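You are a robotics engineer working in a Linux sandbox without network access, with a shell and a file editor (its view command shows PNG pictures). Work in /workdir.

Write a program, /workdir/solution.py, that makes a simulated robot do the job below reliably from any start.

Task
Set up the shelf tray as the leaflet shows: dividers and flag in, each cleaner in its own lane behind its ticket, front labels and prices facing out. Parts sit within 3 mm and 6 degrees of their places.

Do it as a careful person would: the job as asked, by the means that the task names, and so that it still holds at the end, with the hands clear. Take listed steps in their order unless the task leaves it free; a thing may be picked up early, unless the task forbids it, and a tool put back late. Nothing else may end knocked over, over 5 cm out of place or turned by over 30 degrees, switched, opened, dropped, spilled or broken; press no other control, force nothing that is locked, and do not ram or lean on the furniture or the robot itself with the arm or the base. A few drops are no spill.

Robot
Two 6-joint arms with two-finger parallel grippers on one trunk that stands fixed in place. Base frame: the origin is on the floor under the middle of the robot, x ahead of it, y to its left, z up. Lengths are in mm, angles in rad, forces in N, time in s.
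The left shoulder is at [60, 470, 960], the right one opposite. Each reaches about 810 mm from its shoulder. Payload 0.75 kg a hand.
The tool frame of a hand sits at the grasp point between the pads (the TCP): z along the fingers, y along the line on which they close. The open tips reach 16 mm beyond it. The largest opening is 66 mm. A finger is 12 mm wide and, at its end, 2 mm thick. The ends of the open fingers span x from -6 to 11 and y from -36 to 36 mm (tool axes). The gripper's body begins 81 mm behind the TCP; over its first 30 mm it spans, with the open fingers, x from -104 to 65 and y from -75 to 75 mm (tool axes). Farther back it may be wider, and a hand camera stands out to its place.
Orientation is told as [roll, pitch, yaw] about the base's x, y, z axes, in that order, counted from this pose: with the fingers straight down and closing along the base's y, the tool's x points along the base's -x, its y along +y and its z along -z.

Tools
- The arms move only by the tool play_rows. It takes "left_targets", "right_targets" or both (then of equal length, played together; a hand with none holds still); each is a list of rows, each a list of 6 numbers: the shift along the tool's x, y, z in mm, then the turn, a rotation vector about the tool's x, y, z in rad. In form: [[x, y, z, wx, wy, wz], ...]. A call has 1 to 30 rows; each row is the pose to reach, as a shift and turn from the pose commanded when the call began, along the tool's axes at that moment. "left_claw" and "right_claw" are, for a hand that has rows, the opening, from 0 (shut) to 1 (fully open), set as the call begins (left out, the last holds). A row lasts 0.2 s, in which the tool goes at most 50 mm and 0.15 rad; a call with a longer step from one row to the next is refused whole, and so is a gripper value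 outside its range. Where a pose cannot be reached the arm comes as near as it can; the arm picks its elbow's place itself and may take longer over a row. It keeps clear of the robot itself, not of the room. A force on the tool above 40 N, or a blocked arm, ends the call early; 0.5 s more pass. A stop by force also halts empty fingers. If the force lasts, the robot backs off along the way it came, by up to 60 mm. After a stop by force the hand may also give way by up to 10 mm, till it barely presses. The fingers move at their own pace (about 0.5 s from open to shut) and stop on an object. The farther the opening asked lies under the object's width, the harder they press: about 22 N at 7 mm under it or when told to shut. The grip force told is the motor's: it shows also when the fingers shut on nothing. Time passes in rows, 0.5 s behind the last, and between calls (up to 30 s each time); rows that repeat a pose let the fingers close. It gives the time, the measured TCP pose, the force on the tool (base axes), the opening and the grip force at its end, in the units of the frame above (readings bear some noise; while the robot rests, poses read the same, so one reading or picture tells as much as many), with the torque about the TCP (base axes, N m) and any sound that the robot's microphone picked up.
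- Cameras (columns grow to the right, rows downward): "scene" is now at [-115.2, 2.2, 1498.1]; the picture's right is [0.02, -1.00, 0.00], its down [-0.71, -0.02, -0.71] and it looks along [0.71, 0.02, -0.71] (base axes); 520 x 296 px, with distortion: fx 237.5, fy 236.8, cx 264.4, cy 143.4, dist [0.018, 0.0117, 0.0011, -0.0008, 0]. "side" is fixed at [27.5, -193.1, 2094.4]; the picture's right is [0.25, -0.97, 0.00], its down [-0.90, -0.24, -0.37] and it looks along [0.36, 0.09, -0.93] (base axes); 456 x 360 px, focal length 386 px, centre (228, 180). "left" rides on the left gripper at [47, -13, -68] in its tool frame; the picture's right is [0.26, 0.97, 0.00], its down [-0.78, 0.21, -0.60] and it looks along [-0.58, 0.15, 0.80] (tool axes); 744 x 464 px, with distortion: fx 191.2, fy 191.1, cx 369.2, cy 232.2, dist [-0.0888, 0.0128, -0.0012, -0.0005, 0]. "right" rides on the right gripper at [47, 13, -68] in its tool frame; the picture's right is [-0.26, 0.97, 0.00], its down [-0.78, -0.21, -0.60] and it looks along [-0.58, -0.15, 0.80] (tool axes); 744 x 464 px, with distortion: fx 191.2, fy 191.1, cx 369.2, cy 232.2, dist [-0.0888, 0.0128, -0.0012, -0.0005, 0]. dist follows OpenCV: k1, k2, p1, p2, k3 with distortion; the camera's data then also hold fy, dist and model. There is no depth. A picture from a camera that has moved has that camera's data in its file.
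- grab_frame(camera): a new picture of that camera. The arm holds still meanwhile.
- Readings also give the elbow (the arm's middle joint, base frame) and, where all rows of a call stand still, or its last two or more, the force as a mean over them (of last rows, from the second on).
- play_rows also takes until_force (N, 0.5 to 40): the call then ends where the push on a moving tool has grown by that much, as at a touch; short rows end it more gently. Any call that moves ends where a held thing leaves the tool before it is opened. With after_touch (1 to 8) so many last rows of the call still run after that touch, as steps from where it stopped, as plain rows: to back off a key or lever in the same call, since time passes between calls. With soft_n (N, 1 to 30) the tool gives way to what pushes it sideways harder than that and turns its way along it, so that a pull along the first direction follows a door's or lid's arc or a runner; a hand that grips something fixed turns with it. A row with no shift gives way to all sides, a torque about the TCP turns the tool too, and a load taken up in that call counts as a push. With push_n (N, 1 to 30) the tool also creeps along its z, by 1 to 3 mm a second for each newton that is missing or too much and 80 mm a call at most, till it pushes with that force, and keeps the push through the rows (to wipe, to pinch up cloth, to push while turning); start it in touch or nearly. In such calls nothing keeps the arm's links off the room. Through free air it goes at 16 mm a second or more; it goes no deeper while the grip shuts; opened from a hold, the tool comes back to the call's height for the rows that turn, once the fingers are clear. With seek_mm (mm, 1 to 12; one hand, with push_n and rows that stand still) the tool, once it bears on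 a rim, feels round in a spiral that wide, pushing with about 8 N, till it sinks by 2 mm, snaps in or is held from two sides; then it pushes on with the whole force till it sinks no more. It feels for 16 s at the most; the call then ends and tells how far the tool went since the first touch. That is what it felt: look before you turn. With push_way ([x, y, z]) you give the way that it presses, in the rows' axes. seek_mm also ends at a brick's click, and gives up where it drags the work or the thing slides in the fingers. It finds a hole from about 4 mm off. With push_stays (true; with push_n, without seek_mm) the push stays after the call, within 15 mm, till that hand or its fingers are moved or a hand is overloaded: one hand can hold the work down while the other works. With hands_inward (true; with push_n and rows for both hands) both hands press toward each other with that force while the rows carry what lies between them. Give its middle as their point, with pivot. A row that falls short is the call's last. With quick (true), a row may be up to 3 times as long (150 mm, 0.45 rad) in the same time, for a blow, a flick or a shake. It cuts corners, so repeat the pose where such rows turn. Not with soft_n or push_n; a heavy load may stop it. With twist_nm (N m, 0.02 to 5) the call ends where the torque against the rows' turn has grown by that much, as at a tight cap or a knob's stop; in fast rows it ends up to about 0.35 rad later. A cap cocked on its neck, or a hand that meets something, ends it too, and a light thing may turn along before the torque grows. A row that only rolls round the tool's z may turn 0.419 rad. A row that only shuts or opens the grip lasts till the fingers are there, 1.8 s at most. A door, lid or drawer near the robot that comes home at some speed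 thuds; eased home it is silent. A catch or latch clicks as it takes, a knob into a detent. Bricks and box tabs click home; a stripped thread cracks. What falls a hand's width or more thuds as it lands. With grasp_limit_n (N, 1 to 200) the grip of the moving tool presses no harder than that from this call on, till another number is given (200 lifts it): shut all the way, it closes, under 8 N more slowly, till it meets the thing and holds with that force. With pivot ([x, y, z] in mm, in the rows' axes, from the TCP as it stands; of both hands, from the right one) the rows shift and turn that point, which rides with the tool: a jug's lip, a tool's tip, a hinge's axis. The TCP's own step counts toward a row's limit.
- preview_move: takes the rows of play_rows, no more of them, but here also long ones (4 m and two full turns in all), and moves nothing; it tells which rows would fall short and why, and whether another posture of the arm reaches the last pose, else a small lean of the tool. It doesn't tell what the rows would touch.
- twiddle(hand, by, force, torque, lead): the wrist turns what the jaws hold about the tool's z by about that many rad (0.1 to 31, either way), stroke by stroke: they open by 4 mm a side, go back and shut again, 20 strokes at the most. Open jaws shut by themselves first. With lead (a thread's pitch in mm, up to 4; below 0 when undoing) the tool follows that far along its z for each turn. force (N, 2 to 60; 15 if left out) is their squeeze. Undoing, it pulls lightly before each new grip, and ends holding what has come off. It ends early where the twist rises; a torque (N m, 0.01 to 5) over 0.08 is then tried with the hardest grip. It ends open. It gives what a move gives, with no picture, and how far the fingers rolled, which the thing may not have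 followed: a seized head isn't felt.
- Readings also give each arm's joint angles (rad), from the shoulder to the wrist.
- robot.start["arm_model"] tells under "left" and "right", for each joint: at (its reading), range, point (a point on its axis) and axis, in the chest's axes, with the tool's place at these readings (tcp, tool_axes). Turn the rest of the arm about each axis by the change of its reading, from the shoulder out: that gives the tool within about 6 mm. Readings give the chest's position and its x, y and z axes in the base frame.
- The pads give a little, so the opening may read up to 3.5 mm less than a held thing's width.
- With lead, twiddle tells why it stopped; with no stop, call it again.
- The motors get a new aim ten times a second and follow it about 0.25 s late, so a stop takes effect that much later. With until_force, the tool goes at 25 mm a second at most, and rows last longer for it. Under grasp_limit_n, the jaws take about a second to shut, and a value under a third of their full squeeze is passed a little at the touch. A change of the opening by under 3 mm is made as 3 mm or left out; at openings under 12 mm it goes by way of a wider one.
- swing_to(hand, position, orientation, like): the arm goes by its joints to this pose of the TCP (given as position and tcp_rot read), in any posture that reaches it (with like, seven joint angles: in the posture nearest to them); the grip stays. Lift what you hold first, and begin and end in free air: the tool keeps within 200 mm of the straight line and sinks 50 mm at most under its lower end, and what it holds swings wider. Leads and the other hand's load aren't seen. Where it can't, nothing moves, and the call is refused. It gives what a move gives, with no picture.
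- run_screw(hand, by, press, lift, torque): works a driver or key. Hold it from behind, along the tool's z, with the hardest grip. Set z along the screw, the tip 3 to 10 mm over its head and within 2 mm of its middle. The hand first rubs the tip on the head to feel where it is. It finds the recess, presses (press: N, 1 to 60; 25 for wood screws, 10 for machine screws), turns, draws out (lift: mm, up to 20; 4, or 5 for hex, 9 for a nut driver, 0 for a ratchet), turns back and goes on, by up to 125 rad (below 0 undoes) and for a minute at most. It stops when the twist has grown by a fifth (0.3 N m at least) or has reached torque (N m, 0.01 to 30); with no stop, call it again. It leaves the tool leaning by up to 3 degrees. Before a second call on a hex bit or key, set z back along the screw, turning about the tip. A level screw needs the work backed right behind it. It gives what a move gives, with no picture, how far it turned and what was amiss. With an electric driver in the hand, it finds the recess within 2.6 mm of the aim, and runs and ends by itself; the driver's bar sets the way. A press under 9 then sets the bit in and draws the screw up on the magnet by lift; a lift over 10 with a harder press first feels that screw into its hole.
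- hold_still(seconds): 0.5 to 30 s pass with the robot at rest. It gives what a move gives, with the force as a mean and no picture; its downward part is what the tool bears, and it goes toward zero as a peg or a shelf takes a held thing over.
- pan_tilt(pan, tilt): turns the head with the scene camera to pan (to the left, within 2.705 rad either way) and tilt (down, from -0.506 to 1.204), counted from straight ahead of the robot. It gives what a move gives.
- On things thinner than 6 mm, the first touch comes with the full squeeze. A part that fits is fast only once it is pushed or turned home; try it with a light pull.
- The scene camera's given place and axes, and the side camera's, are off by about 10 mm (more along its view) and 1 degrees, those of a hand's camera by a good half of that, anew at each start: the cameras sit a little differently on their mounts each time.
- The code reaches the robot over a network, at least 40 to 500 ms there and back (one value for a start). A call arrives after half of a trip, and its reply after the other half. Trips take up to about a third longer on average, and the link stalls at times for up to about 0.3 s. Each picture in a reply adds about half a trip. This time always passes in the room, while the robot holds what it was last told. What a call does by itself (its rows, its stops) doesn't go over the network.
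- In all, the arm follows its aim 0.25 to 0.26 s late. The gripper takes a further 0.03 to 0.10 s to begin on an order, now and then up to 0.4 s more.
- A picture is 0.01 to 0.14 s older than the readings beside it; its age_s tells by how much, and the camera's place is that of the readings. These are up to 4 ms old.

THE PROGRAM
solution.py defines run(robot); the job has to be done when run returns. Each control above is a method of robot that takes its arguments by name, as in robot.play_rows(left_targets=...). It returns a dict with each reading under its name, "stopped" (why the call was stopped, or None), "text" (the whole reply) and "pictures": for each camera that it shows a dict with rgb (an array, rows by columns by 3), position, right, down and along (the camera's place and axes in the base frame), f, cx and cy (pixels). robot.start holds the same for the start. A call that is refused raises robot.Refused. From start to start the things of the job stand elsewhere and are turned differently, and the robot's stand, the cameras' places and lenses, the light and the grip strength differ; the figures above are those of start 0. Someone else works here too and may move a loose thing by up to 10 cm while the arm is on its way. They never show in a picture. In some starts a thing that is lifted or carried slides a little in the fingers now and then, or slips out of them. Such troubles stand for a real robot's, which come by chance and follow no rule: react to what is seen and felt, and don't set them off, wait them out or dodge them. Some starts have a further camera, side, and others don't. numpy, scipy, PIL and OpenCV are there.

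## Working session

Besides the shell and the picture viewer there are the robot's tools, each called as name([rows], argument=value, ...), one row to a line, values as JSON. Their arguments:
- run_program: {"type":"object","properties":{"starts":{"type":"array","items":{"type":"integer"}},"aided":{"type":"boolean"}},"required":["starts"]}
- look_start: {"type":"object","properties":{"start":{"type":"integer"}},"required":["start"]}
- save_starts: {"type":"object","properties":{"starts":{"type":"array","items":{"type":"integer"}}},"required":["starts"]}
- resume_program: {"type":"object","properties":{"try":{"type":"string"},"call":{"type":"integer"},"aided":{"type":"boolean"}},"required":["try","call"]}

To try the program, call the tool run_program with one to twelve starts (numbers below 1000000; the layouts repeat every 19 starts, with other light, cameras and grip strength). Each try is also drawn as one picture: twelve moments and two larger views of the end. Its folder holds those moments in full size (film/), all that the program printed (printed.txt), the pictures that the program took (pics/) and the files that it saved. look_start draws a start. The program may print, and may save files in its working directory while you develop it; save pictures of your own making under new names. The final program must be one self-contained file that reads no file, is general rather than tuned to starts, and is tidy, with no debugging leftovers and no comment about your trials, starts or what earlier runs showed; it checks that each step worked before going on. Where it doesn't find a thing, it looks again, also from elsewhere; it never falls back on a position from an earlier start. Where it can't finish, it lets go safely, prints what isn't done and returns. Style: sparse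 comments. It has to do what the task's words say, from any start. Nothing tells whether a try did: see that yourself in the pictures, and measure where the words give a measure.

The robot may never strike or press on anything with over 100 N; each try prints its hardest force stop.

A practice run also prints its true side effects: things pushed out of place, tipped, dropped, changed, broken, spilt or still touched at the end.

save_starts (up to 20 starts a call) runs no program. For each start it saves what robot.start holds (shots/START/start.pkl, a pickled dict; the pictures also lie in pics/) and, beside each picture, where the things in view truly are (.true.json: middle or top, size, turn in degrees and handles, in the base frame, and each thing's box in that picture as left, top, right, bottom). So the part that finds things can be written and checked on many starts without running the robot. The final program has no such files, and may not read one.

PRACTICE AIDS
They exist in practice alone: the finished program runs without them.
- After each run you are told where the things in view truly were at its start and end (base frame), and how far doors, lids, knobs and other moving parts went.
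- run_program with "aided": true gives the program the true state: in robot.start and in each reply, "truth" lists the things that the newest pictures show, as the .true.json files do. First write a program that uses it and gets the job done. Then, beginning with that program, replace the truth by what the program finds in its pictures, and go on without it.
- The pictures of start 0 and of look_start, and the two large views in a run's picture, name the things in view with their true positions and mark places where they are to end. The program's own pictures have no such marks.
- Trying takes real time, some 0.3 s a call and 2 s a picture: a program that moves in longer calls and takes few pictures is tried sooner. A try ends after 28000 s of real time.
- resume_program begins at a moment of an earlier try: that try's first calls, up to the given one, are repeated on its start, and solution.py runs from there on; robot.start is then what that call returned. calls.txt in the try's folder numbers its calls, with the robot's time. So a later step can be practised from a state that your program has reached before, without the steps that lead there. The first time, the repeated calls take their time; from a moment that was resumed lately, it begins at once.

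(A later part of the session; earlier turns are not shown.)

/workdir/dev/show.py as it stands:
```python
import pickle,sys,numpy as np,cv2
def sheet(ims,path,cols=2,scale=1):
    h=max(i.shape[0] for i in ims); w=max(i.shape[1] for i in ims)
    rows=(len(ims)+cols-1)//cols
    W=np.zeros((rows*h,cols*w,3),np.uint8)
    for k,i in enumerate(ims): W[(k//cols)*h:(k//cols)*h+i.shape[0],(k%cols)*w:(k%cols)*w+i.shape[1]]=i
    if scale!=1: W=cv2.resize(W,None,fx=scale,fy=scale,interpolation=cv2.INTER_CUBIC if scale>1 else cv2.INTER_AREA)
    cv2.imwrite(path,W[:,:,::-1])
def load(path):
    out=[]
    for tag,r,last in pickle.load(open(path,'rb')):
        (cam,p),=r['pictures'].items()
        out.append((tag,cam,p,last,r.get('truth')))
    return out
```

```bash
cd /workdir && cat src/g_arm.py src/h_world.py
```

```text
# ---------------------------------------------------------------- arms

OPEN, PINCH, WANDER, SEATED = 66., np.array([3.5, 0, 8]), spread(.8, .25), spread((.3, .3, .1), .4)
FINGERS, HAND = {s: Shape(finger_pieces(s)) for s in (-1, 1)}, Shape(hand_pieces())
FINGER_SKIN, HAND_SKIN = {s: shape.skin(9) for s, shape in FINGERS.items()}, HAND.skin(18)
BALLS = np.array([(0, 0, -5, 38), (0, 35, -45, 35), (0, -35, -45, 35), (0, 50, -93, 42), (0, -50, -93, 42),
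                  (45, 0, -85, 35), (-70, 0, -108, 48), (0, 0, -150, 45)], float)


class Stuck(Exception):
    pass


def reading(reply, side):
    roll, pitch, yaw = reply[side + '_tcp_rot']
    return frame(reply[side + '_position'], turn(2, yaw) @ turn(1, pitch) @ turn(0, roll) @ DOWN)


def finger_skin(gap):
    return np.vstack([P + (0, s * gap / 2, 0) for s, P in FINGER_SKIN.items()])


def strides(T):
    """Length of each step of a path of poses, with a turn counted at 300 mm a radian."""
    D = np.diff(T, axis=-3)
    return np.maximum(norm(D[..., :3, 3]), 212 * np.sqrt((D[..., :3, :3] ** 2).sum((-1, -2))))


class Arm(Node):
    """The true tool frame: the motors' reading with offsets of the joints and the tool, and a wander that fades."""

    def __init__(self, belief, robot, side):
        super().__init__(belief, None, np.zeros(18), np.r_[rad([1.3, 1.1, 1.1, 2.5, 1.6, 3]), spread((2, 2, 2.5), .3), WANDER])
        self.robot, self.side, self.held, self.calibrated, self.memo = robot, side, None, False, (None, None, None)
        self.note(robot.start)
        self.aim, self.sag, self.play = self.q, np.zeros(6), rad([.55, 1.1, .85, .7, .45, .85])
        self.mount = inv(reading(robot.start, side)) @ told_pose(robot.start['pictures'][side])
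        self.camera = Node(belief, self, self.mount, spread((4.6, 3.1, 5.8), .45))

    def note(self, reply):
        self.q, self.gap = joints(self.side, reading(reply, self.side)), reply[self.side + '_finger_gap']

    def offset(self):
        return step(self.state[6:12] + self.state[12:])

    def tool(self, q):
        return chain(self.side, q + self.state[:6])[-1] @ self.offset()

    def angles(self, T):
        return joints(self.side, T @ inv(self.offset())) - self.state[:6]

    def pose(self):
        if self.memo[0] is not self.state or self.memo[1] is not self.q:
            self.memo = self.state, self.q, self.tool(self.q)
        return self.memo[2]

    def jacobian(self):
        J, own = np.zeros((6, len(self.belief.P))), adjoint(self.pose())
        screws = [adjoint(T)[:, 3 + axis] for T, axis in zip(chain(self.side, self.q + self.state[:6]), AXES)]
        J[:, self.part] = np.hstack([np.transpose(screws), own, own])
        return J

    def nudge(self, x):
        self.state = self.state + x

    def fade(self, travel):
        keep, i = np.exp(-travel / 300), np.arange(self.part.stop - 6, self.part.stop)
        P = self.belief.P
        P[i] *= keep
        P[:, i] *= keep
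        P[i, i] += (1 - keep ** 2) * WANDER ** 2
        self.state = self.state * np.r_[np.ones(12), np.full(6, keep)]

    def balls(self, q):
        """Centres and radii of balls that cover the arm and what it holds."""
        frames, own = chain(self.side, q + self.state[:6]), BALLS
        if self.held:
            own = np.vstack([own, np.c_[put(self.held.state, self.held.balls[:, :3]), self.held.balls[:, 3]]])
        links = [put(frames[k], np.outer(np.linspace(.2, 1, 5), LINKS[k])) for k in (2, 1)]
        return np.concatenate([put(frames[-1], own[:, :3])] + links, -2), np.r_[own[:, 3], np.full(10, 45.)]

    def fingers(self, parent, T):
        return [Body(None, 'finger', shape, parent, T @ frame((0, s * self.gap / 2, 0))) for s, shape in FINGERS.items()]

    def send(self, aims, **options):
        start = inv(chain(self.side, self.aim)[-1])
        options[self.side + '_targets'] = [unstep(start @ T).tolist() for T in chain(self.side, aims)[-1]]
        reply = self.robot.play_rows(**options)
        self.note(reply)
        whole = not reply['stopped'] and not any('out of reach' in key for key in reply)
        self.aim = aims[-1] if whole else self.q
        return whole

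    def grip(self, opening):
        self.send(np.tile(self.aim, (3, 1)), **{self.side + '_claw': float(opening) / OPEN})

    def follow(self, Q, speed, touching=False, **options):
        """Follows closely spaced joint angles, leading each joint by the lag that its friction gives it."""
        before, lead, aims = self.q, self.aim - self.q, [self.aim]
        side_before = np.clip(2 * (lead - self.sag) / self.play, -1, 1)
        for a, b in zip(np.vstack([before, Q]), Q):
            lead = np.clip(lead + 25 * (b - a), self.sag - self.play / 2, self.sag + self.play / 2)
            aims.append(b + lead)
        run = np.r_[0, np.cumsum(strides(chain(self.side, np.array(aims))[-1]) + 1e-6)]
        calls = int(run[-1] / speed / 24) + 1
        n = int(run[-1] / speed / calls) + 3
        pace = np.cumsum(np.minimum(np.minimum(np.arange(1, n + 1), np.arange(n, 0, -1)), 3))
        whole = True
        for call in range(calls):
            at = (call + np.r_[pace / pace[-1], 1]) * run[-1] / calls
            whole = whole and self.send(np.transpose([np.interp(at, run, a) for a in np.transpose(aims)]), **options)
        travel = strides(self.tool(np.vstack([before, Q]))).sum()
        self.fade(travel + 4)
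        if whole and not touching:
            self.learn(2 * (lead - self.sag) / self.play, side_before, self.q - before, travel < 60)
        return whole

    def learn(self, side, side_before, moved, short):
        """Updates the middle and the width of each joint's dead band from the lag that is left."""
        lag, driven = self.aim - self.q, np.abs(side) > .99
        miss = (lag - self.sag) * side - self.play / 2
        slid = driven & ((moved * side > rad(.05)) | (not short))
        turned = driven & short & (side * side_before < -.6)
        self.play = np.clip(self.play + np.where(turned, np.where(slid, .5 * miss, np.maximum(miss, 0)), 0), rad(.15), rad(2.2))
        self.sag = np.where(slid, lag - side * self.play / 2, np.clip(self.sag, lag - self.play / 2, lag + self.play / 2))

    def line(self, start, end, n):
        d = unstep(inv(start) @ end)
        return self.angles(np.array([start @ step(d * t) for t in np.arange(1, n + 1) / n]))

    def glide(self, T, speed=8, touching=False):
        """Moves the tool straight to T, or as far as the joints allow."""
        Q = self.line(self.pose(), T, int(strides(np.array([self.pose(), T]))[0] / 3) + 6)
        fine = np.cumprod((slack(Q) > -.08) & (np.abs(np.diff(np.vstack([self.q, Q]), axis=0)).max(1) < .3)).astype(bool)
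        return bool(fine.any()) and self.follow(Q[fine], speed, touching) and fine.all()


# ---------------------------------------------------------------- routes

class Room:
    """Distance to the nearest thing, up to 60 mm, on a grid. Each thing counts as solid down to the table."""
    CELL, LOW, SIZE = 4., np.array([100., -840, TABLE_Z]), np.array([170, 420, 100])

    def __init__(self, bodies):
        height = np.zeros(self.SIZE[:2], np.float32)
        hulls = [(put(body.pose(), P) - self.LOW) / self.CELL for body in bodies for P in body.shape.hulls]
        for P in sorted(hulls, key=lambda P: P[:, 2].max()):
            outline = cv2.convexHull(np.rint(P[:, 1::-1] * 16).astype(np.int32))
            cv2.fillConvexPoly(height, outline, float(P[:, 2].max()), cv2.LINE_8, 4)
        flat = np.array([np.minimum(cv2.distanceTransform((height < level - .3).astype(np.uint8), cv2.DIST_L2, 3), 15) ** 2
                         for level in range(self.SIZE[2])], np.uint8).reshape(self.SIZE[2], -1)
        self.squares = flat.copy()
        for k in range(1, 15):
            np.minimum(self.squares[k:], np.minimum(flat[:-k], 255 - k * k) + np.uint8(k * k), out=self.squares[k:])

    def gaps(self, P):
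        i = np.clip(((P - self.LOW) / self.CELL + .5).astype(np.int32), 0, self.SIZE - 1)
        return self.squares[i[..., 2], i[..., 0] * self.SIZE[1] + i[..., 1]]

    def clearance(self, arm, Q, points, others=()):
        """How far an arm in the postures Q, with the given points on its tool, is from things and from some balls."""
        centres, radii = arm.balls(Q)
        gap = np.minimum(np.sqrt(self.gaps(put(arm.tool(Q), points)).min(-1), dtype=float) * self.CELL,
                         np.sqrt(self.gaps(centres[..., -10:-5, :]).min(-1), dtype=float) * self.CELL - 30)
        for there, size in others:
            apart_ = norm(centres[..., None, :] - there) - radii[:, None] - size
            gap = np.minimum(gap, apart_.min((-1, -2)) - 10)
        return gap


def level(arm, Q):
    """Postures with the same wrist points in which the held thing is upright."""
    T = arm.tool(Q)
    up = T[..., :3, :3] @ arm.held.state[:3, 2]
    axis, cos = np.cross(up, UP), up[..., 2]
    K = np.cross(np.eye(3), axis[..., None, :])
    R = (np.eye(3) + K + K @ K / (1.001 + cos[..., None, None])) @ T[..., :3, :3]
    levelled = arm.angles(frame(T[..., :3, 3] + (R[..., 2] - T[..., :3, 2]) * LINKS[5, 2], R)) - Q
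    t = np.linspace(0, 1, Q.shape[-2])[:, None]
    return Q + levelled - (1 - t) * levelled[..., :1, :] - t * levelled[..., -1:, :]


def route(arm, goal, room, points, others):
    """Joint angles along the cheapest way to a tool pose: up, back, across, forward and down. None if there is none."""
    def price(Q):
        fine = (slack(Q).min(-1) > -.06) & (np.abs(np.diff(Q, axis=-2)).max((-1, -2)) < .5)
        Q = np.nan_to_num(Q)
        gap, length = room.clearance(arm, Q, points, others), strides(arm.tool(Q))
        cost = (length * (1 + (np.maximum(32 - gap[..., 1:], 0) / 7) ** 2)).sum(-1)
        return np.where(fine, cost + 3000 * np.maximum(least - gap.min(-1), 0), np.inf), gap.min(-1)

    def legs(T):
        back = -unit(unit((T[:3, 3] - SHOULDER[arm.side]) * (1, 1, 0)) + (1, 0, 0))
        t = np.linspace(0, 2, 17)[:, None]
        Q = np.array([arm.angles(frame(T[:3, 3] + np.minimum(t, 1) * up * UP + np.maximum(t - 1, 0) * away * back, T[:3, :3]))
                      for up in (0, 25, 60, 110, 180) for away in (0, 70, 140)])
        return Q, price(Q)[0]

    def across(a, b, n):
        Q = a[:, None] + np.linspace(0, 1, n)[:, None] * (b - a)[:, None]
        return level(arm, Q) if arm.held else Q

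    ends = np.array([arm.q, arm.angles(goal)])
    if slack(ends[1]) < -.06:
        return None
    least = min(12, room.clearance(arm, ends, points, others).min() - 2)
    (A, out), (B, home) = legs(arm.pose()), legs(goal)
    i, j = np.nonzero(np.isfinite(out[:, None] + home))
    bound = out[i] + home[j] + strides(arm.tool(np.stack([A[i, -1], B[j, -1]], 1)))[:, 0]
    best, way = np.inf, None
    for batch in np.array_split(np.argsort(bound), len(bound) // 16 + 1):
        if not len(batch) or bound[batch[0]] > best:
            break
        cost = price(across(A[i[batch], -1], B[j[batch], -1], 30))[0] + out[i[batch]] + home[j[batch]]
        if cost.min() < best:
            best, way = cost.min(), batch[cost.argmin()]
    if way is None:
        return None
    Q = np.vstack([A[i[way]], across(A[i[way], -1][None], B[j[way], -1][None], 60)[0], B[j[way]][::-1]])
    return Q[1:] if price(Q)[1] > least - 4 else None


# ---------------------------------------------------------------- what is known of the room

class Part(Body):
    """A thing that goes into the tray, with the ways to hold it."""

    def __init__(self, belief, kind, name, pieces, points, azimuths, tilts, liked, width, opening, depth):
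        super().__init__(belief, name, Shape(pieces))
        self.kind, self.width, self.opening, self.depth, self.skin = kind, width, opening, depth, self.shape.skin(12)
        self.facing = np.zeros(180)
        rows = [(p, a, t, r) for p in points for a in azimuths for t in tilts for r in (0, 180) if t or not r]
        T = np.array([frame(p, attitude(*rad([a, t, r]))) @ frame(-PINCH) for p, a, t, r in rows])
        cost = np.array([((t - liked) / 25) ** 2 + r / 180 * (.4 if kind == 'bottle' else 2) + norm(np.subtract(p, points[0])) / 25
                         for p, a, t, r in rows])
        fits = [self.shape.distance(put(G, finger_skin(width + 3)), 9).min() > -1
                and self.shape.distance(put(G, HAND_SKIN), 9).min() > 5 for G in T]
        self.grasps, self.costs = T[fits], cost[fits]
        size = self.shape.high - self.shape.low
        long = size.argmax()
        radius = norm(np.delete(size, long)) / 2
        self.balls = np.c_[self.shape.middle + np.outer(np.linspace(-.4, .4, 5) * size[long], np.eye(3)[long]), np.full(5, radius)]
        self.foot = box(*zip(self.shape.low[:2], self.shape.high[:2]), (0,), None)[0] * (.15 if kind == 'flag' else 1)

    def away(self, grasps):
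        """Where the open hand waits before it takes hold, relative to the grasp."""
        if self.kind == 'flag':
            return -70 * unit(grasps[..., :3, 2] * (1, 1, 0)) + 10 * UP
        return np.broadcast_to(48 * UP, grasps.shape[:-2] + (3,))


def divider(belief):
    return Part(belief, 'divider', 'divider', divider_pieces(), [(0, 0, 48), (-25, 0, 48)], (0, 180), (0, 15, 30, 42, 55),
                30, 3, 28, BACK_Z - FLOOR_Z)


def ticket(belief):
    return Part(belief, 'ticket', 'ticket', ticket_pieces(WHITE), [(0, y, 36) for y in (0, -10, 10)], (90, -90),
                (0, 12, 24, 36, 48), 15, 3, 26, FRONT_Z - FLOOR_Z)


def flag(belief):
    return Part(belief, 'flag', 'flag', flag_pieces(), [(0, 0, z) for z in (110, 85, 135)], (0, 90, -90), (50, 62, 75, 88),
                65, 9, 40, SOCKET_Z - FLOOR_Z)


def bottle(belief, name):
    low, _, radius, _, y = CLEANERS[name]['cap']
    part = Part(belief, 'bottle', name, bottle_pieces(CLEANERS[name]), [(0, y, low + 8.5)], range(0, 360, 15),
                (0, 20, 35, 48, 60), 15, 2 * radius - 1, 52, 68)
    part.need = .4 if name == 'toilet cleaner' else .5
    return part


class World:
    def __init__(self, robot):
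        self.robot, self.belief = robot, Belief()
        belief = self.belief
        self.left, self.right = self.arms = [Arm(belief, robot, side) for side in ('left', 'right')]
        self.head = Node(belief, None, np.eye(4), np.zeros(6))
        self.eye = Node(belief, self.head, np.eye(4), spread((9, 9, 15), 1.1))
        self.lenses = itertools.cycle([Node(belief, None, np.eye(4), np.zeros(6)) for _ in range(8)])
        self.tray, self.holder, self.carton = (Body(belief, name, Shape(pieces)) for name, pieces in (
            ('tray', tray_pieces()), ('holder', holder_pieces()), ('carton', carton_pieces())))
        self.holder.need = self.carton.need = .43
        self.dividers, self.tickets = [divider(belief) for _ in SLOTS], [ticket(belief) for _ in LANES]
        self.flag, self.bottles = flag(belief), [bottle(belief, name) for name in CLEANERS for _ in range(2)]
        seats = DIVIDER_SEATS + TICKET_SEATS + [(0, 0)]
        for part, (x, y) in zip(self.dividers + self.tickets + [self.flag], seats):
            part.reset(self.holder, frame((x, y, 8)), SEATED)
        self.known, self.barred, self.rooms = [], [], []

    def other(self, arm):
        return self.right if arm is self.left else self.left

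    def group(self, body):
        return [body] + [part for part in self.dividers + self.tickets + [self.flag] + self.bottles if part.parent is body]

    def bar(self, T, x, y, height):
        """Keeps the arms out of a box."""
        body = Body(None, 'barred', Shape([box(x, y, (0, height), UNSEEN)]), None, T)
        self.barred.append(body)
        return body

    def room(self, without=None):
        bodies = [body for body in self.known + self.barred if body is not without and body.parent not in self.arms]
        corners = np.array([put(body.pose(), [body.shape.low, body.shape.high]) for body in bodies])
        for listed, then, room in self.rooms:
            if listed == bodies and np.abs(then - corners).max() < 3:
                return room
        self.rooms = [(bodies, corners, Room(bodies))] + self.rooms[:1]
        return self.rooms[0][2]

    def shoot(self, arm=None):
        """A picture whose camera pose stays in the filter for the next few pictures."""
        name = arm.side if arm else 'scene'
        picture = self.robot.grab_frame(camera=name)['pictures'][name]
        if arm:
            arm.q = joints(arm.side, told_pose(picture) @ inv(arm.mount))
        else:
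            self.head.state = told_pose(picture)
        lens = next(self.lenses)
        lens.reset(arm.camera if arm else self.eye, np.eye(4))
        lens.pass_to(None)
        shot = Shot(picture, lens, self.known)
        shot.raw = picture['rgb']
        for each in self.arms:
            shot.hands += each.fingers(lens, inv(each.camera.state)) if each is arm else each.fingers(None, each.pose()) + [
                Body(None, 'hand', HAND, None, each.pose())]
        return shot

    def calibrate(self, arm, shots):
        """Finds the hand camera's mount from the open fingers, which stay put and dark in all pictures."""
        picture = self.robot.start['pictures'][arm.side]
        shot = Shot({**picture, 'rgb': np.max([picture['rgb']] + [shot.raw for shot in shots], 0)}, arm.camera, [])
        shot.hands = arm.fingers(arm, np.eye(4))
        quality = fit(shot, arm, shot.hands, need=.55)
        for shot in shots:
            shot.hands[:2] = arm.fingers(shot.camera, inv(arm.camera.state))
        return quality is not None and quality >= .55

    def match(self, shot, body):
        """Fits a body with its load. True if it is found where it is believed, None if it is out of sight."""
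        quality = fit(shot, body, [part for part in self.group(body) if part in self.known], body.need)
        return None if quality is None else quality >= body.need

    def put_at(self, body, parent, T, shot, mm, deg):
        """Believes that body stands upright near T, as seen in shot."""
        body.reset(shot.camera, inv(shot.camera.pose()) @ T, spread((mm, mm, 20), (3, 3, deg)), frame(body.shape.middle))
        body.pass_to(parent)
        body.pin(body.state, spread((1e3, 1e3, .3), (.1, .1, 1e3)))

    def clues(self, body, shot, middle):
        if body in self.bottles:
            return by_colour(*probes(body, [body], np.array([-.1, 0, 1]), 4), 16)
        if body is self.carton:
            groups = [(np.array([(-89.7, y, z) for y in np.linspace(-170, 170, 18) for z in (8, 28)]), CARD, TABLE, 1)]
        else:
            groups = by_colour(*probes(body, self.group(body), shot.camera.pose()[:3, 3] - middle, 5))
        low, high = body.shape.low - 18, body.shape.high + 18
        around = [(low[0], y, 0) for y in np.linspace(low[1], high[1], 14)]
        around += [(x, y, 0) for x in np.linspace(low[0], 0, 4) for y in (low[1], high[1])]
        return groups + [(np.array(around), TABLE, CARD if body is self.carton else GREY, .5)]

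    def hunt(self, shots, body, parent, middle, reach, count=6):
        """Searches the pictures for a body and keeps the pose that its outlines bear out best."""
        is_bottle = body in self.bottles
        yaws = rad(np.arange(0, 360, 15) if is_bottle else np.arange(-24, 25, 3))
        found = search(shots, self.clues(body, shots[0], middle), middle, reach, yaws, 3 if is_bottle else 5, count)
        poses = [T @ upright(0, 0, 0, half) for _, T in found if self.vacant(body, T)
                 for half in ((0, np.pi) if is_bottle and body.name == 'floor cleaner' else (0,))]
        group, before = self.group(body), (self.belief.save(), self.belief.P.copy(), body.parent)
        new = [part for part in group if part not in self.known]
        self.known += new
        best, kept = 0, before
        for T in poses:
            self.put_at(body, parent, T, shots[0], *((5, 12) if is_bottle else (12, 4)))
            if max([fit(shot, body, group, body.need) or 0 for shot in shots]) >= body.need:
                score = sum(q - body.need + .12 for q in (fit(shot, body, group, 2) for shot in shots) if q is not None)
                if score > best:
                    best, kept = score, (self.belief.save(), self.belief.P.copy(), parent)
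            self.belief.load(before[0])
            self.belief.P = before[1].copy()
            if best > .3 * len(shots):
                break
        self.belief.load(kept[0])
        self.belief.P, body.parent = kept[1:]
        if not best:
            self.known[:] = [part for part in self.known if part not in new]
        elif is_bottle:
            body.facing[:] = 0
            for shot in shots:
                self.face(shot, body)
        return best > 0

    def vacant(self, body, T):
        others = [part for part in self.known if part is not body and (part in self.bottles) == (body in self.bottles)
                  and part.parent is not body]
        return all(norm(T[:2, 3] - part.pose()[:2, 3]) > (35 if body in self.bottles else 100) for part in others)

    def sure(self, part):
        """Whether the print has shown which way a bottle faces."""
        rivals = np.abs(wrap(rad(2. * (np.arange(180) - part.facing.argmax())))) > .4
        return part.facing.max() - part.facing[rivals].max() > 3

    def face(self, shot, part):
        """Turns the believed pose of a bottle to agree with its print. True once that is beyond doubt."""
        part.facing = .6 * part.facing + read_label(shot, part)
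        k, is_round = part.facing.argmax(), part.name == 'bleach'
        if self.sure(part) and (k or is_round):
            part.facing = np.roll(part.facing, -k)
            part.loosen(spread(0, (0, 0, 10)) if is_round else spread((1, 3, 0), (0, 0, 1)))
            part.state = part.state @ upright(0, 0, 0, rad(2. * k))
            part.pin(part.state, spread(1e3, (1e3, 1e3, 1.5)))
        return self.sure(part)
```

```bash
cd /workdir && cat src/i_plan.py src/j_job.py
```

```text
# ---------------------------------------------------------------- planning

HOME = {'left': frame((225, 520, 1210), attitude(rad(10), rad(25))), 'right': frame((225, -520, 1210), attitude(rad(-10), rad(25)))}
HOP = 5.


def shifted(T, d):
    return frame(T[..., :3, 3] + d, T[..., :3, :3])


class Place:
    def __init__(self, anchor, T, cost=0.):
        self.anchor, self.T, self.cost = anchor, T, cost

    def pose(self, height=0.):
        return shifted(self.anchor.pose() @ self.T, height * UP)


class Planner(World):
    def rise(self, part, anchor):
        """How far above its place a part is clear of what stands round it."""
        return 48 if anchor is self.carton else part.depth + (10 if part.kind == 'bottle' else 24)

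    def effort(self, arm, part, places, grasps):
        """Cost of holding a part at each place by each grasp, and the wrist's roll there."""
        poses = np.array([place.pose() for place in places])
        T = poses[:, None] @ grasps
        rises = np.array([self.rise(part, place.anchor) for place in places])[:, None, None] * UP
        Q = [arm.angles(shifted(T, d)) for d in (0, rises, part.away(grasps) @ np.swapaxes(poses[:, :3, :3], 1, 2))]
        free = np.min([slack(q) for q in Q], 0)
        free[np.abs(Q[1] - Q[0]).max(-1) > 1.2] = -1
        cost, points = np.full(free.shape, np.inf), np.vstack([HAND_SKIN, finger_skin(part.opening)])
        for row, q, left in zip(cost, Q[0], free):
            gap = self.room(part).clearance(arm, q[left > 0], points)
            row[left > 0] = np.where(gap > 3, (np.maximum(.35 - left[left > 0], 0) / .17) ** 2 + (np.maximum(20 - gap, 0) / 7) ** 2, np.inf)
        return cost, Q[0][..., 5]

    def stands(self, part):
        """Free places where a part can wait for another grasp."""
        others = [body for body in self.known if body is not part]
        if part.kind != 'bottle':
            spots = {'divider': [(0, y) for y in SLOTS], 'ticket': [(POCKET_X, y) for y in LANES], 'flag': []}[part.kind]
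            places = [Place(self.tray, upright(x, y, FLOOR_Z)) for x, y in spots]
            return [place for place in places if all(norm(place.pose()[:3, 3] - body.pose()[:3, 3]) > 20
                                                     for body in others if body is not self.tray)]
        spots = [(self.tray, x, y, FLOOR_Z) for x in (-31, -12) for y in LANES]
        spots += [(self.carton, x, y, 4) for x in (-35, 0) for y in (110, 55, 0, -55, -110)]
        found, skin = [], part.skin[part.skin[:, 2] > 9]
        for anchor, x, y, z in spots:
            places = [Place(anchor, upright(x, y, z, yaw)) for yaw in rad(np.arange(0, 360, 30))]
            P = put(np.array([place.pose(8) for place in places]), skin).reshape(-1, 3)
            gaps = np.min([body.shape.distance(put(inv(body.pose()), P), 14) for body in others], 0).reshape(12, -1).min(1)
            for place, gap in zip(places, gaps):
                place.cost = ((14 - gap) / 6) ** 2
            found.append([place for place, gap in zip(places, gaps) if gap > 4.5])
        boxed = sorted(found[8:], key=lambda places: -sum(4 - place.cost for place in places))
        return sum(found[:8] + boxed[:2], [])

    def hops(self, part, start, end):
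        """Cost of each move from the start places to the end places by each grasp."""
        swing = np.abs(start[1][:, None] - end[1]) * (part.grasps[:, 2, 2] > -.99)
        return np.where(swing < 2.9, start[0][:, None] + end[0] + part.costs + HOP, np.inf)

    def plan(self, part, goal):
        """The arm, the grasp and the place of the next move, and the cost that remains from each place."""
        here = [self.effort(arm, part, [Place(part.parent, part.state)], part.grasps) for arm in self.arms]
        for places in ([goal], None):
            places = places or [goal] + self.stands(part)
            there = [self.effort(arm, part, places, part.grasps) for arm in self.arms]
            between = np.min([self.hops(part, each, each).min(-1) for each in there], 0)
            left, own = np.r_[0, np.full(len(places) - 1, np.inf)], np.array([place.cost for place in places])
            for _ in range(3):
                left[1:] = ((between + left).min(1) + own)[1:]
            total = np.array([self.hops(part, a, b)[0] for a, b in zip(here, there)]) + left[:, None]
            if total.min() < 2.4 * HOP:
                break
        if not np.isfinite(total.min()):
            raise Stuck('no grasp reaches both the part and its place')
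        a, p, g = np.unravel_index(total.argmin(), total.shape)
        return self.arms[a], g, places[p], dict(zip(places, left))

    def choose(self, arm, part, place, left):
        """The best place for a part as it really sits in the hand."""
        grasp = inv(part.state)[None]
        if self.effort(arm, part, [place], grasp)[0].min() < 14:
            return place
        places = list(left) + (self.stands(part) if len(left) == 1 else [])
        costs = self.effort(arm, part, places, grasp)[0][:, 0] + [min(left.get(each, 20), 40) for each in places]
        return places[costs.argmin()] if np.isfinite(costs.min()) else place

    def viewpoint(self, arm, targets, hidden, others, distance, tilt, used=(), azimuth=None):
        """A free tool pose from which the hand camera sees many of the target points; None if there is none."""
        a, t, r, d = (x.ravel() for x in np.meshgrid(np.arange(-120, 121, 15), (5, 20, 35, 50, 65, 80), (0, 180),
                                                      distance * np.array([.8, 1, 1.25, 1.6, 2.1])))
        R, middle = attitude(rad(a), rad(t), rad(r)), targets.mean(0)
        sight = R @ unit(np.array([-.17, 0, 1]))
        eyes = middle - d[:, None] * sight
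        T = frame(eyes - R @ arm.camera.state[:3, 3], R)
        Q = arm.angles(T)
        i = np.flatnonzero(slack(Q) > .1)
        gap = self.room().clearance(arm, Q[i], np.vstack([HAND_SKIN, finger_skin(OPEN)]), others)
        i, gap = i[gap > 22], gap[gap > 22]
        if not len(i):
            return None
        rays = unit(eyes[i, None] - targets)
        clear = self.room(hidden).gaps(targets[:, None] + rays[:, :, None] * np.arange(10, 130, 4.)[:, None]).min(-1) > 0
        for centres, radii in others[:1]:
            to = centres - targets[:, None]
            along = np.clip(np.einsum('ntk,tbk->ntb', rays, to), 0, d[i, None, None])
            clear &= (norm(to - along[..., None] * rays[:, :, None]) > .6 * radii).all(-1)
        score = (4 * clear.mean(1) - 2 * np.abs(np.log(d[i] / distance)) - ((t[i] - tilt) / 35) ** 2 - r[i] / 150
                 - np.maximum(40 - gap, 0) / 30 - .12 * norm(Q[i] - arm.q) - (a[i] / 130) ** 2)
        if azimuth is not None:
            score -= ((a[i] - azimuth) / 30) ** 2
        for pose in used:
            score -= 3 * np.exp(-(norm(T[i, :3, 3] - pose[:3, 3]) / 90) ** 2)
        return T[i[score.argmax()]]


# ---------------------------------------------------------------- the job

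class Job(Planner):
    def go(self, arm, T, opening=None):
        """Takes the tool to T round all that is known; the other arm makes way if need be."""
        other = self.other(arm)
        points = [HAND_SKIN, finger_skin(opening or arm.gap)] + ([put(arm.held.state, arm.held.skin)] if arm.held else [])
        for attempt in range(3):
            Q = route(arm, T, self.room(), np.vstack(points), [other.balls(other.q)])
            if Q is not None:
                if arm.follow(Q, 22 if arm.held else 36, **({arm.side + '_claw': opening / OPEN} if opening else {})):
                    return True
            elif attempt or other.held or T is HOME[arm.side] or not self.go(other, HOME[other.side]):
                break
        return False

    def see(self, arm, *bodies):
        shot = self.shoot(arm)
        return shot, [self.match(shot, body) for body in bodies]

    def view(self, arm, targets, hidden, distance, tilt, used, azimuth=None, others=()):
        """Takes a hand camera to a good place to look from, other than those used already."""
        other = self.other(arm)
        for _ in range(3):
            T = self.viewpoint(arm, targets, hidden, list(others) + [other.balls(other.q)], distance, tilt, used, azimuth)
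            if T is None:
                break
            used.append(T)
            if self.go(arm, T, OPEN):
                return True
        return False

    # ---- finding things

    def overview(self, anchors):
        """Finds the tray, the holder or the carton with the head camera, turning the head if one is missing."""
        for pan, tilt in ((0, .8), (.3, .75), (-.3, .75), (0, 1.), (0, .6)):
            self.robot.pan_tilt(pan=pan, tilt=tilt)
            shot = self.shoot()
            for body in [body for body in (self.tray, self.holder, self.carton) if body not in anchors and body in self.known]:
                self.match(shot, body)
            for body in list(anchors):
                areas = [np.array([430, y, TABLE_Z]) for y in {self.tray: (50, -330, 450), self.holder: (450, 50, -330),
                                                                self.carton: (-330, 50, 450)}[body]]
                if any(self.hunt([shot], body, None, middle, (210, 300)) for middle in areas):
                    anchors.remove(body)
            if not anchors:
                return
        raise Stuck('the ' + anchors[0].name + ' is not to be seen')

    def tour(self, arm, stops):
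        """Pictures from some (point, half sizes, distance, tilt, azimuth); the first time they also give the mount."""
        shots, used = [], []
        for middle, size, distance, tilt, azimuth in stops:
            if self.view(arm, middle + np.array(list(itertools.product(*[(-s, s) for s in size]))), None, distance, tilt, used, azimuth):
                shots.append(self.shoot(arm))
        arm.calibrated = arm.calibrated or self.calibrate(arm, shots)
        for shot in shots:
            for body in (self.tray, self.holder if arm is self.left else self.carton):
                self.match(shot, body)
        return shots

    def survey(self):
        unknown = self.bar(frame((0, 0, TABLE_Z)), (250, 800), (-800, 800), 200)
        for arm in self.arms:
            if not self.go(arm, HOME[arm.side], OPEN):
                raise Stuck('an arm cannot leave its starting place')
        self.overview([self.tray, self.holder, self.carton])
        self.barred.remove(unknown)
        load = self.bar(self.carton.pose(), (-90, 90), (-175, 175), 195)
        self.keep_out()
        tray, holder, carton = (put(body.pose(), p) for body, p in (
            (self.tray, (0, 0, 45)), (self.holder, (-70, -80, 85)), (self.carton, (0, 0, 110))))
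        for turn_ in (0, 25, -25):
            shots = self.tour(self.left, [(holder, (30, 60, 5), 250, 30, -15 + turn_), (tray, (50, 90, 5), 260, 35, -40 + turn_),
                                          (holder, (30, 60, 5), 200, 55, turn_)])
            if self.left.calibrated and self.name_tickets(shots):
                break
        else:
            raise Stuck('the tickets cannot be told apart')
        self.go(self.left, HOME['left'])
        for turn_ in (0, 20, -20):
            shots = self.tour(self.right, [(tray, (50, 90, 5), 260, 35, 40 + turn_)] + [
                (carton, (40, 110, 5), 270, tilt, azimuth + turn_) for tilt, azimuth in ((15, 45), (12, 0), (15, -45), (45, 5))])
            for part in self.bottles[::2] + self.bottles[1::2]:
                if part not in self.known:
                    self.hunt(shots[1:], part, self.carton, put(self.carton.pose(), (0, 0, 4)), (110, 200), 5)
            if self.right.calibrated and all(part in self.known for part in self.bottles):
                self.barred.remove(load)
                self.keep_out()
                return
        raise Stuck('not all cleaners are to be seen')

    def keep_out(self):
        """Bars the space behind the holder, the tray and the carton, where the leaflet and the shelf are."""
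        self.barred = [body for body in self.barred if body.shape.low[0] < 0]
        self.bar(self.holder.pose(), (44, 300), (-300, 220), 320)
        self.bar(self.carton.pose(), (94, 300), (-330, -30), 300)
        self.bar(self.tray.pose(), (100, 215), (-400, 400), 40)
        self.bar(self.tray.pose(), (215, 500), (-900, 900), 500)

    def name_tickets(self, shots):
        """Tells the tickets by their colours and puts them in the order of the lanes."""
        rim = np.array([(-2, y, z) for y in (-28.7, 28.7) for z in range(22, 48, 4)] + [(x, y, z) for y in range(-24, 25, 6) for x, z in ((-2, 48), (-2, 18.5), (0, 50))], float)
        costs = []
        for part in self.tickets:
            P, tones = put(part.pose(), rim), []
            for shot in shots:
                uv = shot.pixel(P)
                seen = shot.inside(uv) & (shot.cast(P)[1] == shot.bodies.index(part))
                tones += list(tone(shot.read(uv[None])[0])[seen])
            if len(tones) < 15:
                return False
            costs.append(np.mean(np.minimum(unlike(np.array(tones)[:, None], tone(np.float32(list(TICKETS.values())))), 4), 0))
        orders = sorted(itertools.permutations(range(4)), key=lambda order: sum(costs[k][n] for n, k in enumerate(order)))
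        self.tickets = [self.tickets[k] for k in orders[0]]
        for part, (name, colour) in zip(self.tickets, TICKETS.items()):
            part.name, part.shape = name + ' ticket', Shape(ticket_pieces(colour))
        return True

    def find(self, part):
        """Looks for a part from several sides, and for what it stands in, until its pose is confirmed."""
        anchor, used, shots = part.parent, [], []
        arm = min(self.arms, key=lambda arm: norm(part.pose()[:2, 3] - SHOULDER[arm.side][:2]))
        for attempt in range(5):
            targets = put(part.pose(), part.skin[::len(part.skin) // 20])
            if not self.view(arm, targets, part, 230 + 25 * attempt, (40, 20, 55)[attempt % 3], used):
                arm = self.other(arm)
                continue
            shot, (based, found) = self.see(arm, anchor, part)
            if not based and not found:
                anchor.loosen(spread((6, 6, 0), (0, 0, 2)))
                if not self.match(shot, anchor):
                    for each in self.arms:
                        self.go(each, HOME[each.side])
                    self.overview([anchor])
                    shots = []
                    continue
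            shots = [shot] + shots[:3]
            if not found:
                part.loosen(spread((4, 4, 1), (1, 1, 6)))
                found = self.match(shot, part) or part.kind == 'bottle' and len(shots) > 1 and self.hunt(
                    shots, part, anchor, part.pose()[:3, 3], (125, 125))
            if found and (part.kind != 'bottle' or self.face(shot, part) or attempt > 0):
                return
        raise Stuck('it is not to be seen')

    # ---- handling

    def post(self, arm, part, place, grasp, used):
        """Takes the free hand to where it can watch a part being set down."""
        rise = self.rise(part, place.anchor)
        poses = [place.pose(0), place.pose(rise)] + ([] if arm.held else [part.pose(), shifted(part.pose(), rise * UP)])
        others = [arm.balls(q) for q in arm.angles(np.array(poses) @ grasp) if np.isfinite(q).all()]
        others += [(put(T, part.balls[:, :3]), part.balls[:, 3]) for T in poses]
        low = part.skin[part.skin[:, 2] < 110]
        targets = put(place.pose(12 if part.kind == 'bottle' else part.depth + 4), low[::len(low) // 24])
        return self.view(self.other(arm), targets, part, 215 if part.kind == 'bottle' else 185, 45, used, None, others)

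    def pick(self, arm, part, grasp):
        """Takes hold of a part and lifts it clear. False if it is not where it was believed or is not caught."""
        def tool(share):
            return part.pose() @ shifted(grasp, share * part.away(grasp))

        def miss():
            return (inv(tool(0)) @ arm.pose() @ np.r_[PINCH, 1])[:3] - PINCH

        anchor = part.parent
        if not self.go(arm, tool(1), part.opening):
            return False
        part.loosen(spread((1, 1, 0), (0, 0, 1.5)) if part.kind == 'bottle' else SEATED)
        if not self.see(arm, anchor, part)[1][1]:
            return False
        for share in (.75, .3, .08):
            arm.glide(tool(share), 12)
        self.see(arm, anchor, part)
        for _ in range(4):
            arm.glide(tool(0))
            if (np.abs(miss()) < (1.5, .7, 1.5)).all():
                break
        if norm(miss()) < 5:
            arm.grip(0)
        if abs(arm.gap - part.width) > (1.6 if part.width < 4 else 5):
            arm.grip(part.opening)
            arm.glide(tool(1), 12)
            return False
        doubt = np.sqrt(part.doubt(anchor)[5, 5])
        part.reset(arm, inv(grasp), spread((1.2, .5, 1.2), (1, 1.5, 1)), grasp @ frame(PINCH))
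        part.loosen(np.r_[0, 0, 0, 0, 0, doubt])
        arm.held = part
        arm.fade(150)
        start = arm.pose()
        for height in (8, self.rise(part, anchor)):
            arm.glide(shifted(start, height * UP), 9, touching=True)
        anchor.loosen(spread((1.5, 1.5, 0), (0, 0, .6)) * (1 if anchor is self.holder else .3))
        return True

    def holds(self, arm):
        return arm.gap > .45 * arm.held.width

    def inspect(self, arm, part, anchor):
        """Measures a held part and its destination with both hand cameras. True if both were seen."""
        pinch, seen = inv(part.state) @ frame(PINCH), np.zeros(2, bool)
        part.loosen(spread((1.5, .2, 1.5), (.4, 2, .4)), pinch)
        for camera in (self.other(arm), arm) if part.kind in ('bottle', 'flag') else (arm, self.other(arm)):
            shot, found = self.see(camera, anchor, part)
            if found[1] is False and not seen[1]:
                part.loosen(spread((4, .5, 4), (1.5, 8, 1.5)), pinch)
                found[1] = self.match(shot, part)
            seen |= np.array(found, bool)
            if part.kind == 'bottle' and found[1]:
                self.face(shot, part)
                if all(found):
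                    break
        return seen.all()

    def lower(self, arm, part, place):
        """Sets a hovering part into its place. False, with the part hovering again, if it does not go home."""
        def down(height, speed=8, touching=False):
            return arm.glide(place.pose(height) @ inv(part.state), speed, touching)

        def miss():
            return put(inv(place.pose()) @ part.pose(), part.foot) - part.foot

        def steer(height, within):
            for k in range(5):
                down(height - .4 * k)
                if norm(miss()[:, :2]).max() < within:
                    break

        bottle_, rise = part.kind == 'bottle', self.rise(part, place.anchor)
        mouth = 0 if bottle_ else part.depth
        if bottle_:
            steer(rise - 3, 2.5)
            down(rise / 2, 12)
        down(mouth + 14, 12)
        for attempt in range(3):
            steer(mouth + 7, 1.5)
            if not self.inspect(arm, part, place.anchor) or not self.holds(arm):
                break
            steer(mouth + 3.5, .8 if bottle_ else .55)
            if not bottle_:
                down(mouth - 3, 4, True)
                down(mouth - 9, 4, True)
                if miss()[:, 2].min() > mouth - 4:
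                    continue
            for press in (2, 7):
                down(-press, 5, True)
                seen = self.inspect(arm, part, place.anchor)
                if not seen or miss()[:, 2].min() < 2:
                    break
            lateral, heights = norm(miss()[:, :2]).max(), miss()[:, 2]
            if seen and heights.min() < 2.5 and heights.max() < 7 and lateral < (1.6 + .5 * attempt if bottle_ else 3):
                return True
            down(mouth + 7, 6, True)
        down(rise, 10, True)
        return False

    def release(self, arm, part, place):
        grasp = inv(part.state)
        arm.grip(part.opening)
        arm.held = None
        arm.fade(150)
        part.pass_to(place.anchor)
        place.anchor.loosen(spread((.4, .4, 0), (0, 0, .15)))
        x, y, _ = part.state[:3, 3]
        part.reset(place.anchor, upright(x, y, place.T[2, 3], heading(part.state)),
                   spread((1.2, 1.2, .2), (.15, .15, 2)) if part.kind == 'bottle' else spread((.8, .8, 1.5), 1.2))
        start = arm.pose()
        for share in (.3, 1):
            arm.glide(shifted(start, share * place.pose()[:3, :3] @ part.away(grasp)), 10, True)
        seen = [self.see(camera, place.anchor, part)[1][1] for camera in (self.other(arm), arm)]
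        if not any(seen):
            self.find(part)
        if part.kind != 'bottle' and self.sits(part, place):
            part.pin(place.T, SEATED)

    def carry(self, arm, part, place, left, used):
        """Takes a held part to a place and sets it down there."""
        for attempt in range(5):
            arrived = self.go(arm, place.pose(self.rise(part, place.anchor)) @ inv(part.state))
            if not self.holds(arm):
                raise Stuck('it slipped out of the hand')
            seen = self.inspect(arm, part, place.anchor)
            best = self.choose(arm, part, place, left)
            if arrived and seen and best is place and self.lower(arm, part, place):
                return self.release(arm, part, place)
            if not seen and attempt % 2:
                self.go(self.other(arm), HOME[self.other(arm).side])
                self.overview([place.anchor])
            place = best
            self.post(arm, part, place, inv(part.state), used)
        raise Stuck('it does not go into its place')

    def sits(self, part, place):
        error = np.abs(unstep(inv(place.pose()) @ part.pose() @ frame((0, 0, 0))))
        return part.parent is place.anchor and norm(error[:3]) < 2 and norm(error[3:]) < rad(3.5)

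    def bring(self, part, goal):
        if part.kind == 'bottle' and not self.sure(part):
            self.find(part)
        for _ in range(9):
            arm, k, place, left = self.plan(part, goal)
            used = []
            self.post(arm, part, place, part.grasps[k], used)
            if self.pick(arm, part, part.grasps[k]):
                self.carry(arm, part, place, left, used)
                if self.sits(part, goal):
                    return
            else:
                part.costs[k] += 2
                self.find(part)
        raise Stuck('it does not stay in its place')

    def steps(self):
        """Each part with its place, in the leaflet's order; within a step, the far places first."""
        for part, y in zip(self.dividers[::-1], SLOTS[::-1]):
            yield part, Place(self.tray, upright(0, y, FLOOR_Z))
        for part, y in zip(self.tickets[::-1], LANES[::-1]):
            yield part, Place(self.tray, upright(POCKET_X, y, FLOOR_Z))
        yield self.flag, Place(self.tray, upright(SOCKET_X, 0, FLOOR_Z))
        waiting = list(self.bottles)
        for row in (0, 1):
            for (name, kind), y in zip(CLEANERS.items(), LANES):
                part = min((part for part in waiting if part.name == name), key=lambda part: part.pose()[0, 3])
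                waiting.remove(part)
                yield part, Place(self.tray, upright(kind['places'][row], y, FLOOR_Z))


def run(robot):
    job, undone = Job(robot), []
    try:
        job.survey()
        for part, goal in job.steps():
            try:
                job.bring(part, goal)
            except Stuck as why:
                undone.append(f'{part.name}: {why}')
                break
    except Stuck as why:
        undone.append(f'everything: {why}')
    for arm in job.arms:
        job.go(arm, HOME[arm.side])
    print('Not done: ' + '; '.join(undone) if undone else 'The tray is set up.')
```

```bash
cd /workdir && cat dev/lab.py dev/w.py dev/fake.py; ls runs tmp | head -120
```

```text
import sys,os,pickle,json,glob,time
sys.path.insert(0,'/workdir/dev')
for _f in sorted(glob.glob('/workdir/src/[a-z]_*.py')): exec(compile(open(_f).read(),_f,'exec'))
from show import sheet,load
np.set_printoptions(precision=2,suppress=True,linewidth=180)
def canvas(shot,S=2): return cv2.resize((255*np.clip(shot.rgb/230.,0,1)**.8).astype(np.uint8),None,fx=S,fy=S,interpolation=cv2.INTER_CUBIC)
def dots(im,uv,col,S=2,r=14):
    for p in uv: cv2.circle(im,(int((p[0]+.5)*S*16-8),int((p[1]+.5)*S*16-8)),r,col,-1,cv2.LINE_AA,4)
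    return im
def overlay(shot,bodies,S=2,im=None,pitch=3):
    im=canvas(shot,S) if im is None else im
    o=Outline(shot,bodies,pitch,5000)
    if len(o.P):
        r,t=o.match(shot,.7); g=(np.abs(r)<1)&(t>.3); dots(im,o.uv[g],(0,255,0),S); dots(im,o.uv[~g],(255,0,0),S)
    return im
def tool_of(r,side):
    a=r[side+'_tcp_rot']; return frame(r[side+'_position'],turn(2,a[2])@turn(1,a[1])@turn(0,a[0])@DOWN)
def true_pose(t): return upright(*t['centre'][:2],t['foot_top_z'][0],rad(t['yaw']+90))
def rays(sh,pitch=4.):
    u,v=np.meshgrid(np.arange(0,sh.size[0],pitch),np.arange(0,sh.size[1],pitch)); uv=np.c_[u.ravel(),v.ravel()].astype(float)
    xy=cv2.undistortPointsIter(uv[:,None],np.array([[sh.f[0],0,sh.centre[0]],[0,sh.f[1],sh.centre[1]],[0,0,1]]),sh.dist,None,None,(3,50,1e-6))[:,0]
    return uv,put(sh.camera.pose(),np.c_[xy,np.ones(len(xy))]*100)
exec(open('/workdir/dev/ba.py').read())
# truth helpers + model world for tests
exec(open('/workdir/dev/lab.py').read())
def things(i):
    out=[]
    for f in sorted(glob.glob(f'/workdir/shots/{i%19}/pics/*.true.json')):
        for t in json.load(open(f))['things']:
            if not any(t['name']==o['name'] and t['centre']==o['centre'] for o in out): out.append(t)
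    return out
CART=upright(46.2,-32.1,0,rad(5))
PACK=[(1,-8,94,11),(2,0,0,0),(3,8,-90.6,75),(0,15.5,-166,-19),(0,78,97.2,177),(3,85.4,12.4,-35),(1,91.5,-58.2,85),(2,100.6,-145.3,12.4)]
SEAT=dict(teal=(-60,-61),yellow=(-105,10),purple=(-105,-61),green=(-60,10))
def truths(k):
    T=things(k); get=lambda n:[t for t in T if n in t['name']]
    f=get('flag')[0]; J=true_pose(min(get('jug'),key=lambda t:t['centre'][0]))@frame((0,0,-4))
    return true_pose(get('tray')[0]),upright(*f['centre'][:2],876,rad(f['yaw']+90)),J@CART,[(list(CLEANERS)[n],J@upright(x,y,4,rad(a))) for n,x,y,a in PACK]
def off(A,B):
    d=unstep(inv(A)@B); return np.r_[d[:3],np.degrees(d[3:])].round(1)
# kinematic stand-in: no pictures, perception = truth; checks the planner on all layouts
exec(open('/workdir/dev/w.py').read())
class Fake:
    def __init__(s,k):
        s.start=pickle.load(open(f'/workdir/shots/{k}/start.pkl','rb')); s.T={a:reading(s.start,a) for a in ('left','right')}; s.gap=dict(left=66,right=66); s.calls=s.rows=s.pics=0
    def play_rows(s,**a):
        s.calls+=1
        for side in s.T:
            if side+'_targets' in a:
                R=np.array(a[side+'_targets']); assert len(R)<=30; s.rows+=len(R); P=[np.eye(4)]+[step(r) for r in R]
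                for x,y in zip(P,P[1:]):
                    d=unstep(inv(x)@y); assert norm(d[:3])<=50 and norm(d[3:])<=.15,d
                s.T[side]=s.T[side]@P[-1]
                if side+'_claw' in a: s.gap[side]=max(66*a[side+'_claw'],s.width)
        r=dict(stopped=None)
        for side,T in s.T.items():
            M=T[:3,:3]@DOWN; r[side+'_position']=T[:3,3]; r[side+'_tcp_rot']=[np.arctan2(M[2,1],M[2,2]),-np.arcsin(M[2,0]),np.arctan2(M[1,0],M[0,0])]; r[side+'_finger_gap']=s.gap[side]
        return r
    def pan_tilt(s,**a): pass
def desc(G): z=G[:3,2]; return f'az{np.degrees(np.arctan2(z[1],z[0])):.0f} t{np.degrees(np.arccos(np.clip(-z[2],-1,1))):.0f}{"u" if G[2,0]<1e-6 else "T"}'
class Dry(Job):
    def shoot(s,arm=None): s.robot.pics+=1
    def match(s,shot,body): return True
    def calibrate(s,arm,shots): return True
    def face(s,shot,part): return True
    def sure(s,part): return True
    def hunt(s,shots,body,parent,middle,reach,count=6):
        tr,ho,ca,bots=s.truth
        if body in s.bottles: body.reset(s.carton,inv(ca)@[T for n,T in bots if n==body.name][s.bottles.index(body)%2],SEATED)
        else: body.reset(None,dict(tray=tr,holder=ho,carton=ca)[body.name],SEATED)
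        s.known+=[b for b in s.group(body) if b not in s.known]; return True
    def name_tickets(s,shots):
        s.tickets=[s.tickets[TICKET_SEATS.index(SEAT[c])] for c in TICKETS]
        for t,c in zip(s.tickets,TICKETS): t.name=c
        return True
    def plan(s,part,goal):
        r=Job.plan(s,part,goal); arm,k,place,left=r; s.robot.width=part.width; G=part.grasps[k]
        c=[s.effort(arm,part,[p],G[None])[0].min() for p in (Place(part.parent,part.state),place)]
        s.out.append(f"{part.name[:4]}:{arm.side[0].upper()} {desc(part.pose()@G)}>{desc(place.pose()@G)}"+('' if place is goal else f'@{place.anchor.name[0]}{place.T[1,3]:.0f}')+f' {c[0]:.0f},{c[1]:.0f}'); s.hops_+=1
        return r
    def go(s,arm,T,opening=None):
        r=Job.go(s,arm,T,opening)
        if not r: s.out.append(f'NOGO-{arm.side}{T[:3,3].round()}')
        return r
    def view(s,arm,targets,*a,**k):
        r=Job.view(s,arm,targets,*a,**k)
        if VERB: s.out.append(f'<{desc(arm.pose())} d{norm(arm.camera.pose()[:3,3]-targets.mean(0)):.0f}>')
        if not r: s.out.append('NOVIEW')
        return r
VERB='v' in sys.argv
def dry(k,truth=None):
    t0=time.time(); r=Fake(k); r.width=0; j=Dry(r); j.truth=truth or truths(k); j.out=[]; j.hops_=0
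    for a in j.arms: a.play[:]=rad(.15)
    try:
        j.survey()
        for part,goal in j.steps(): j.bring(part,goal)
        res='ok'
    except Stuck as e: res=f'STUCK {e}'
    print(k,res,'tray',j.truth[0][:2,3],f'hops {j.hops_} calls {r.calls} rows {r.rows} pics {r.pics} {time.time()-t0:.0f}s'); 
    if 'q' not in sys.argv or res!='ok' or any('NO' in o for o in j.out): print('   ',' | '.join(j.out),flush=True)
if __name__=='__main__':
    for k in eval(sys.argv[1]): dry(k)
runs:
002_start1
003_start0
004_start0
005_start5
006_start15
006_start17
007_start12
007_start5
007_start7
008_start5
008_start7

tmp:
a.png
armfit.py
b.png
bot.py
c.png
calls.pkl
col.py
d.png
det1.py
det2.py
det3.py
det4.py
dry.py
fing.pkl
fing3.py
fric.py
j_carton.png
j_holder.png
j_tray.png
joint.py
keep.py
lab1.py
lab2.py
lay.py
lay2.py
leaf45.npy
leaf46.npy
log.pkl
marks.py
meas.pkl
meas.py
poses_bath.pkl
poses_bleach.pkl
poses_jug.pkl
poses_toilet.pkl
run1.py
run2.py
run3.py
run4.py
run5.py
s_bath.png
s_bleach.png
s_jug.png
s_toilet.png
scene.py
sfm5.pkl
sharp.py
stiff.py
sw.py
t.py
tex.pkl
tex.py
th_bath.pkl
th_bleach.pkl
th_jug.pkl
th_scene.pkl
th_toilet.pkl
th_tray4.pkl
tray4.py
tray_init.pkl
tray_ref.pkl
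tray_th.pkl
tray_th3.pkl
tt.py
v1.py
v2.py
```

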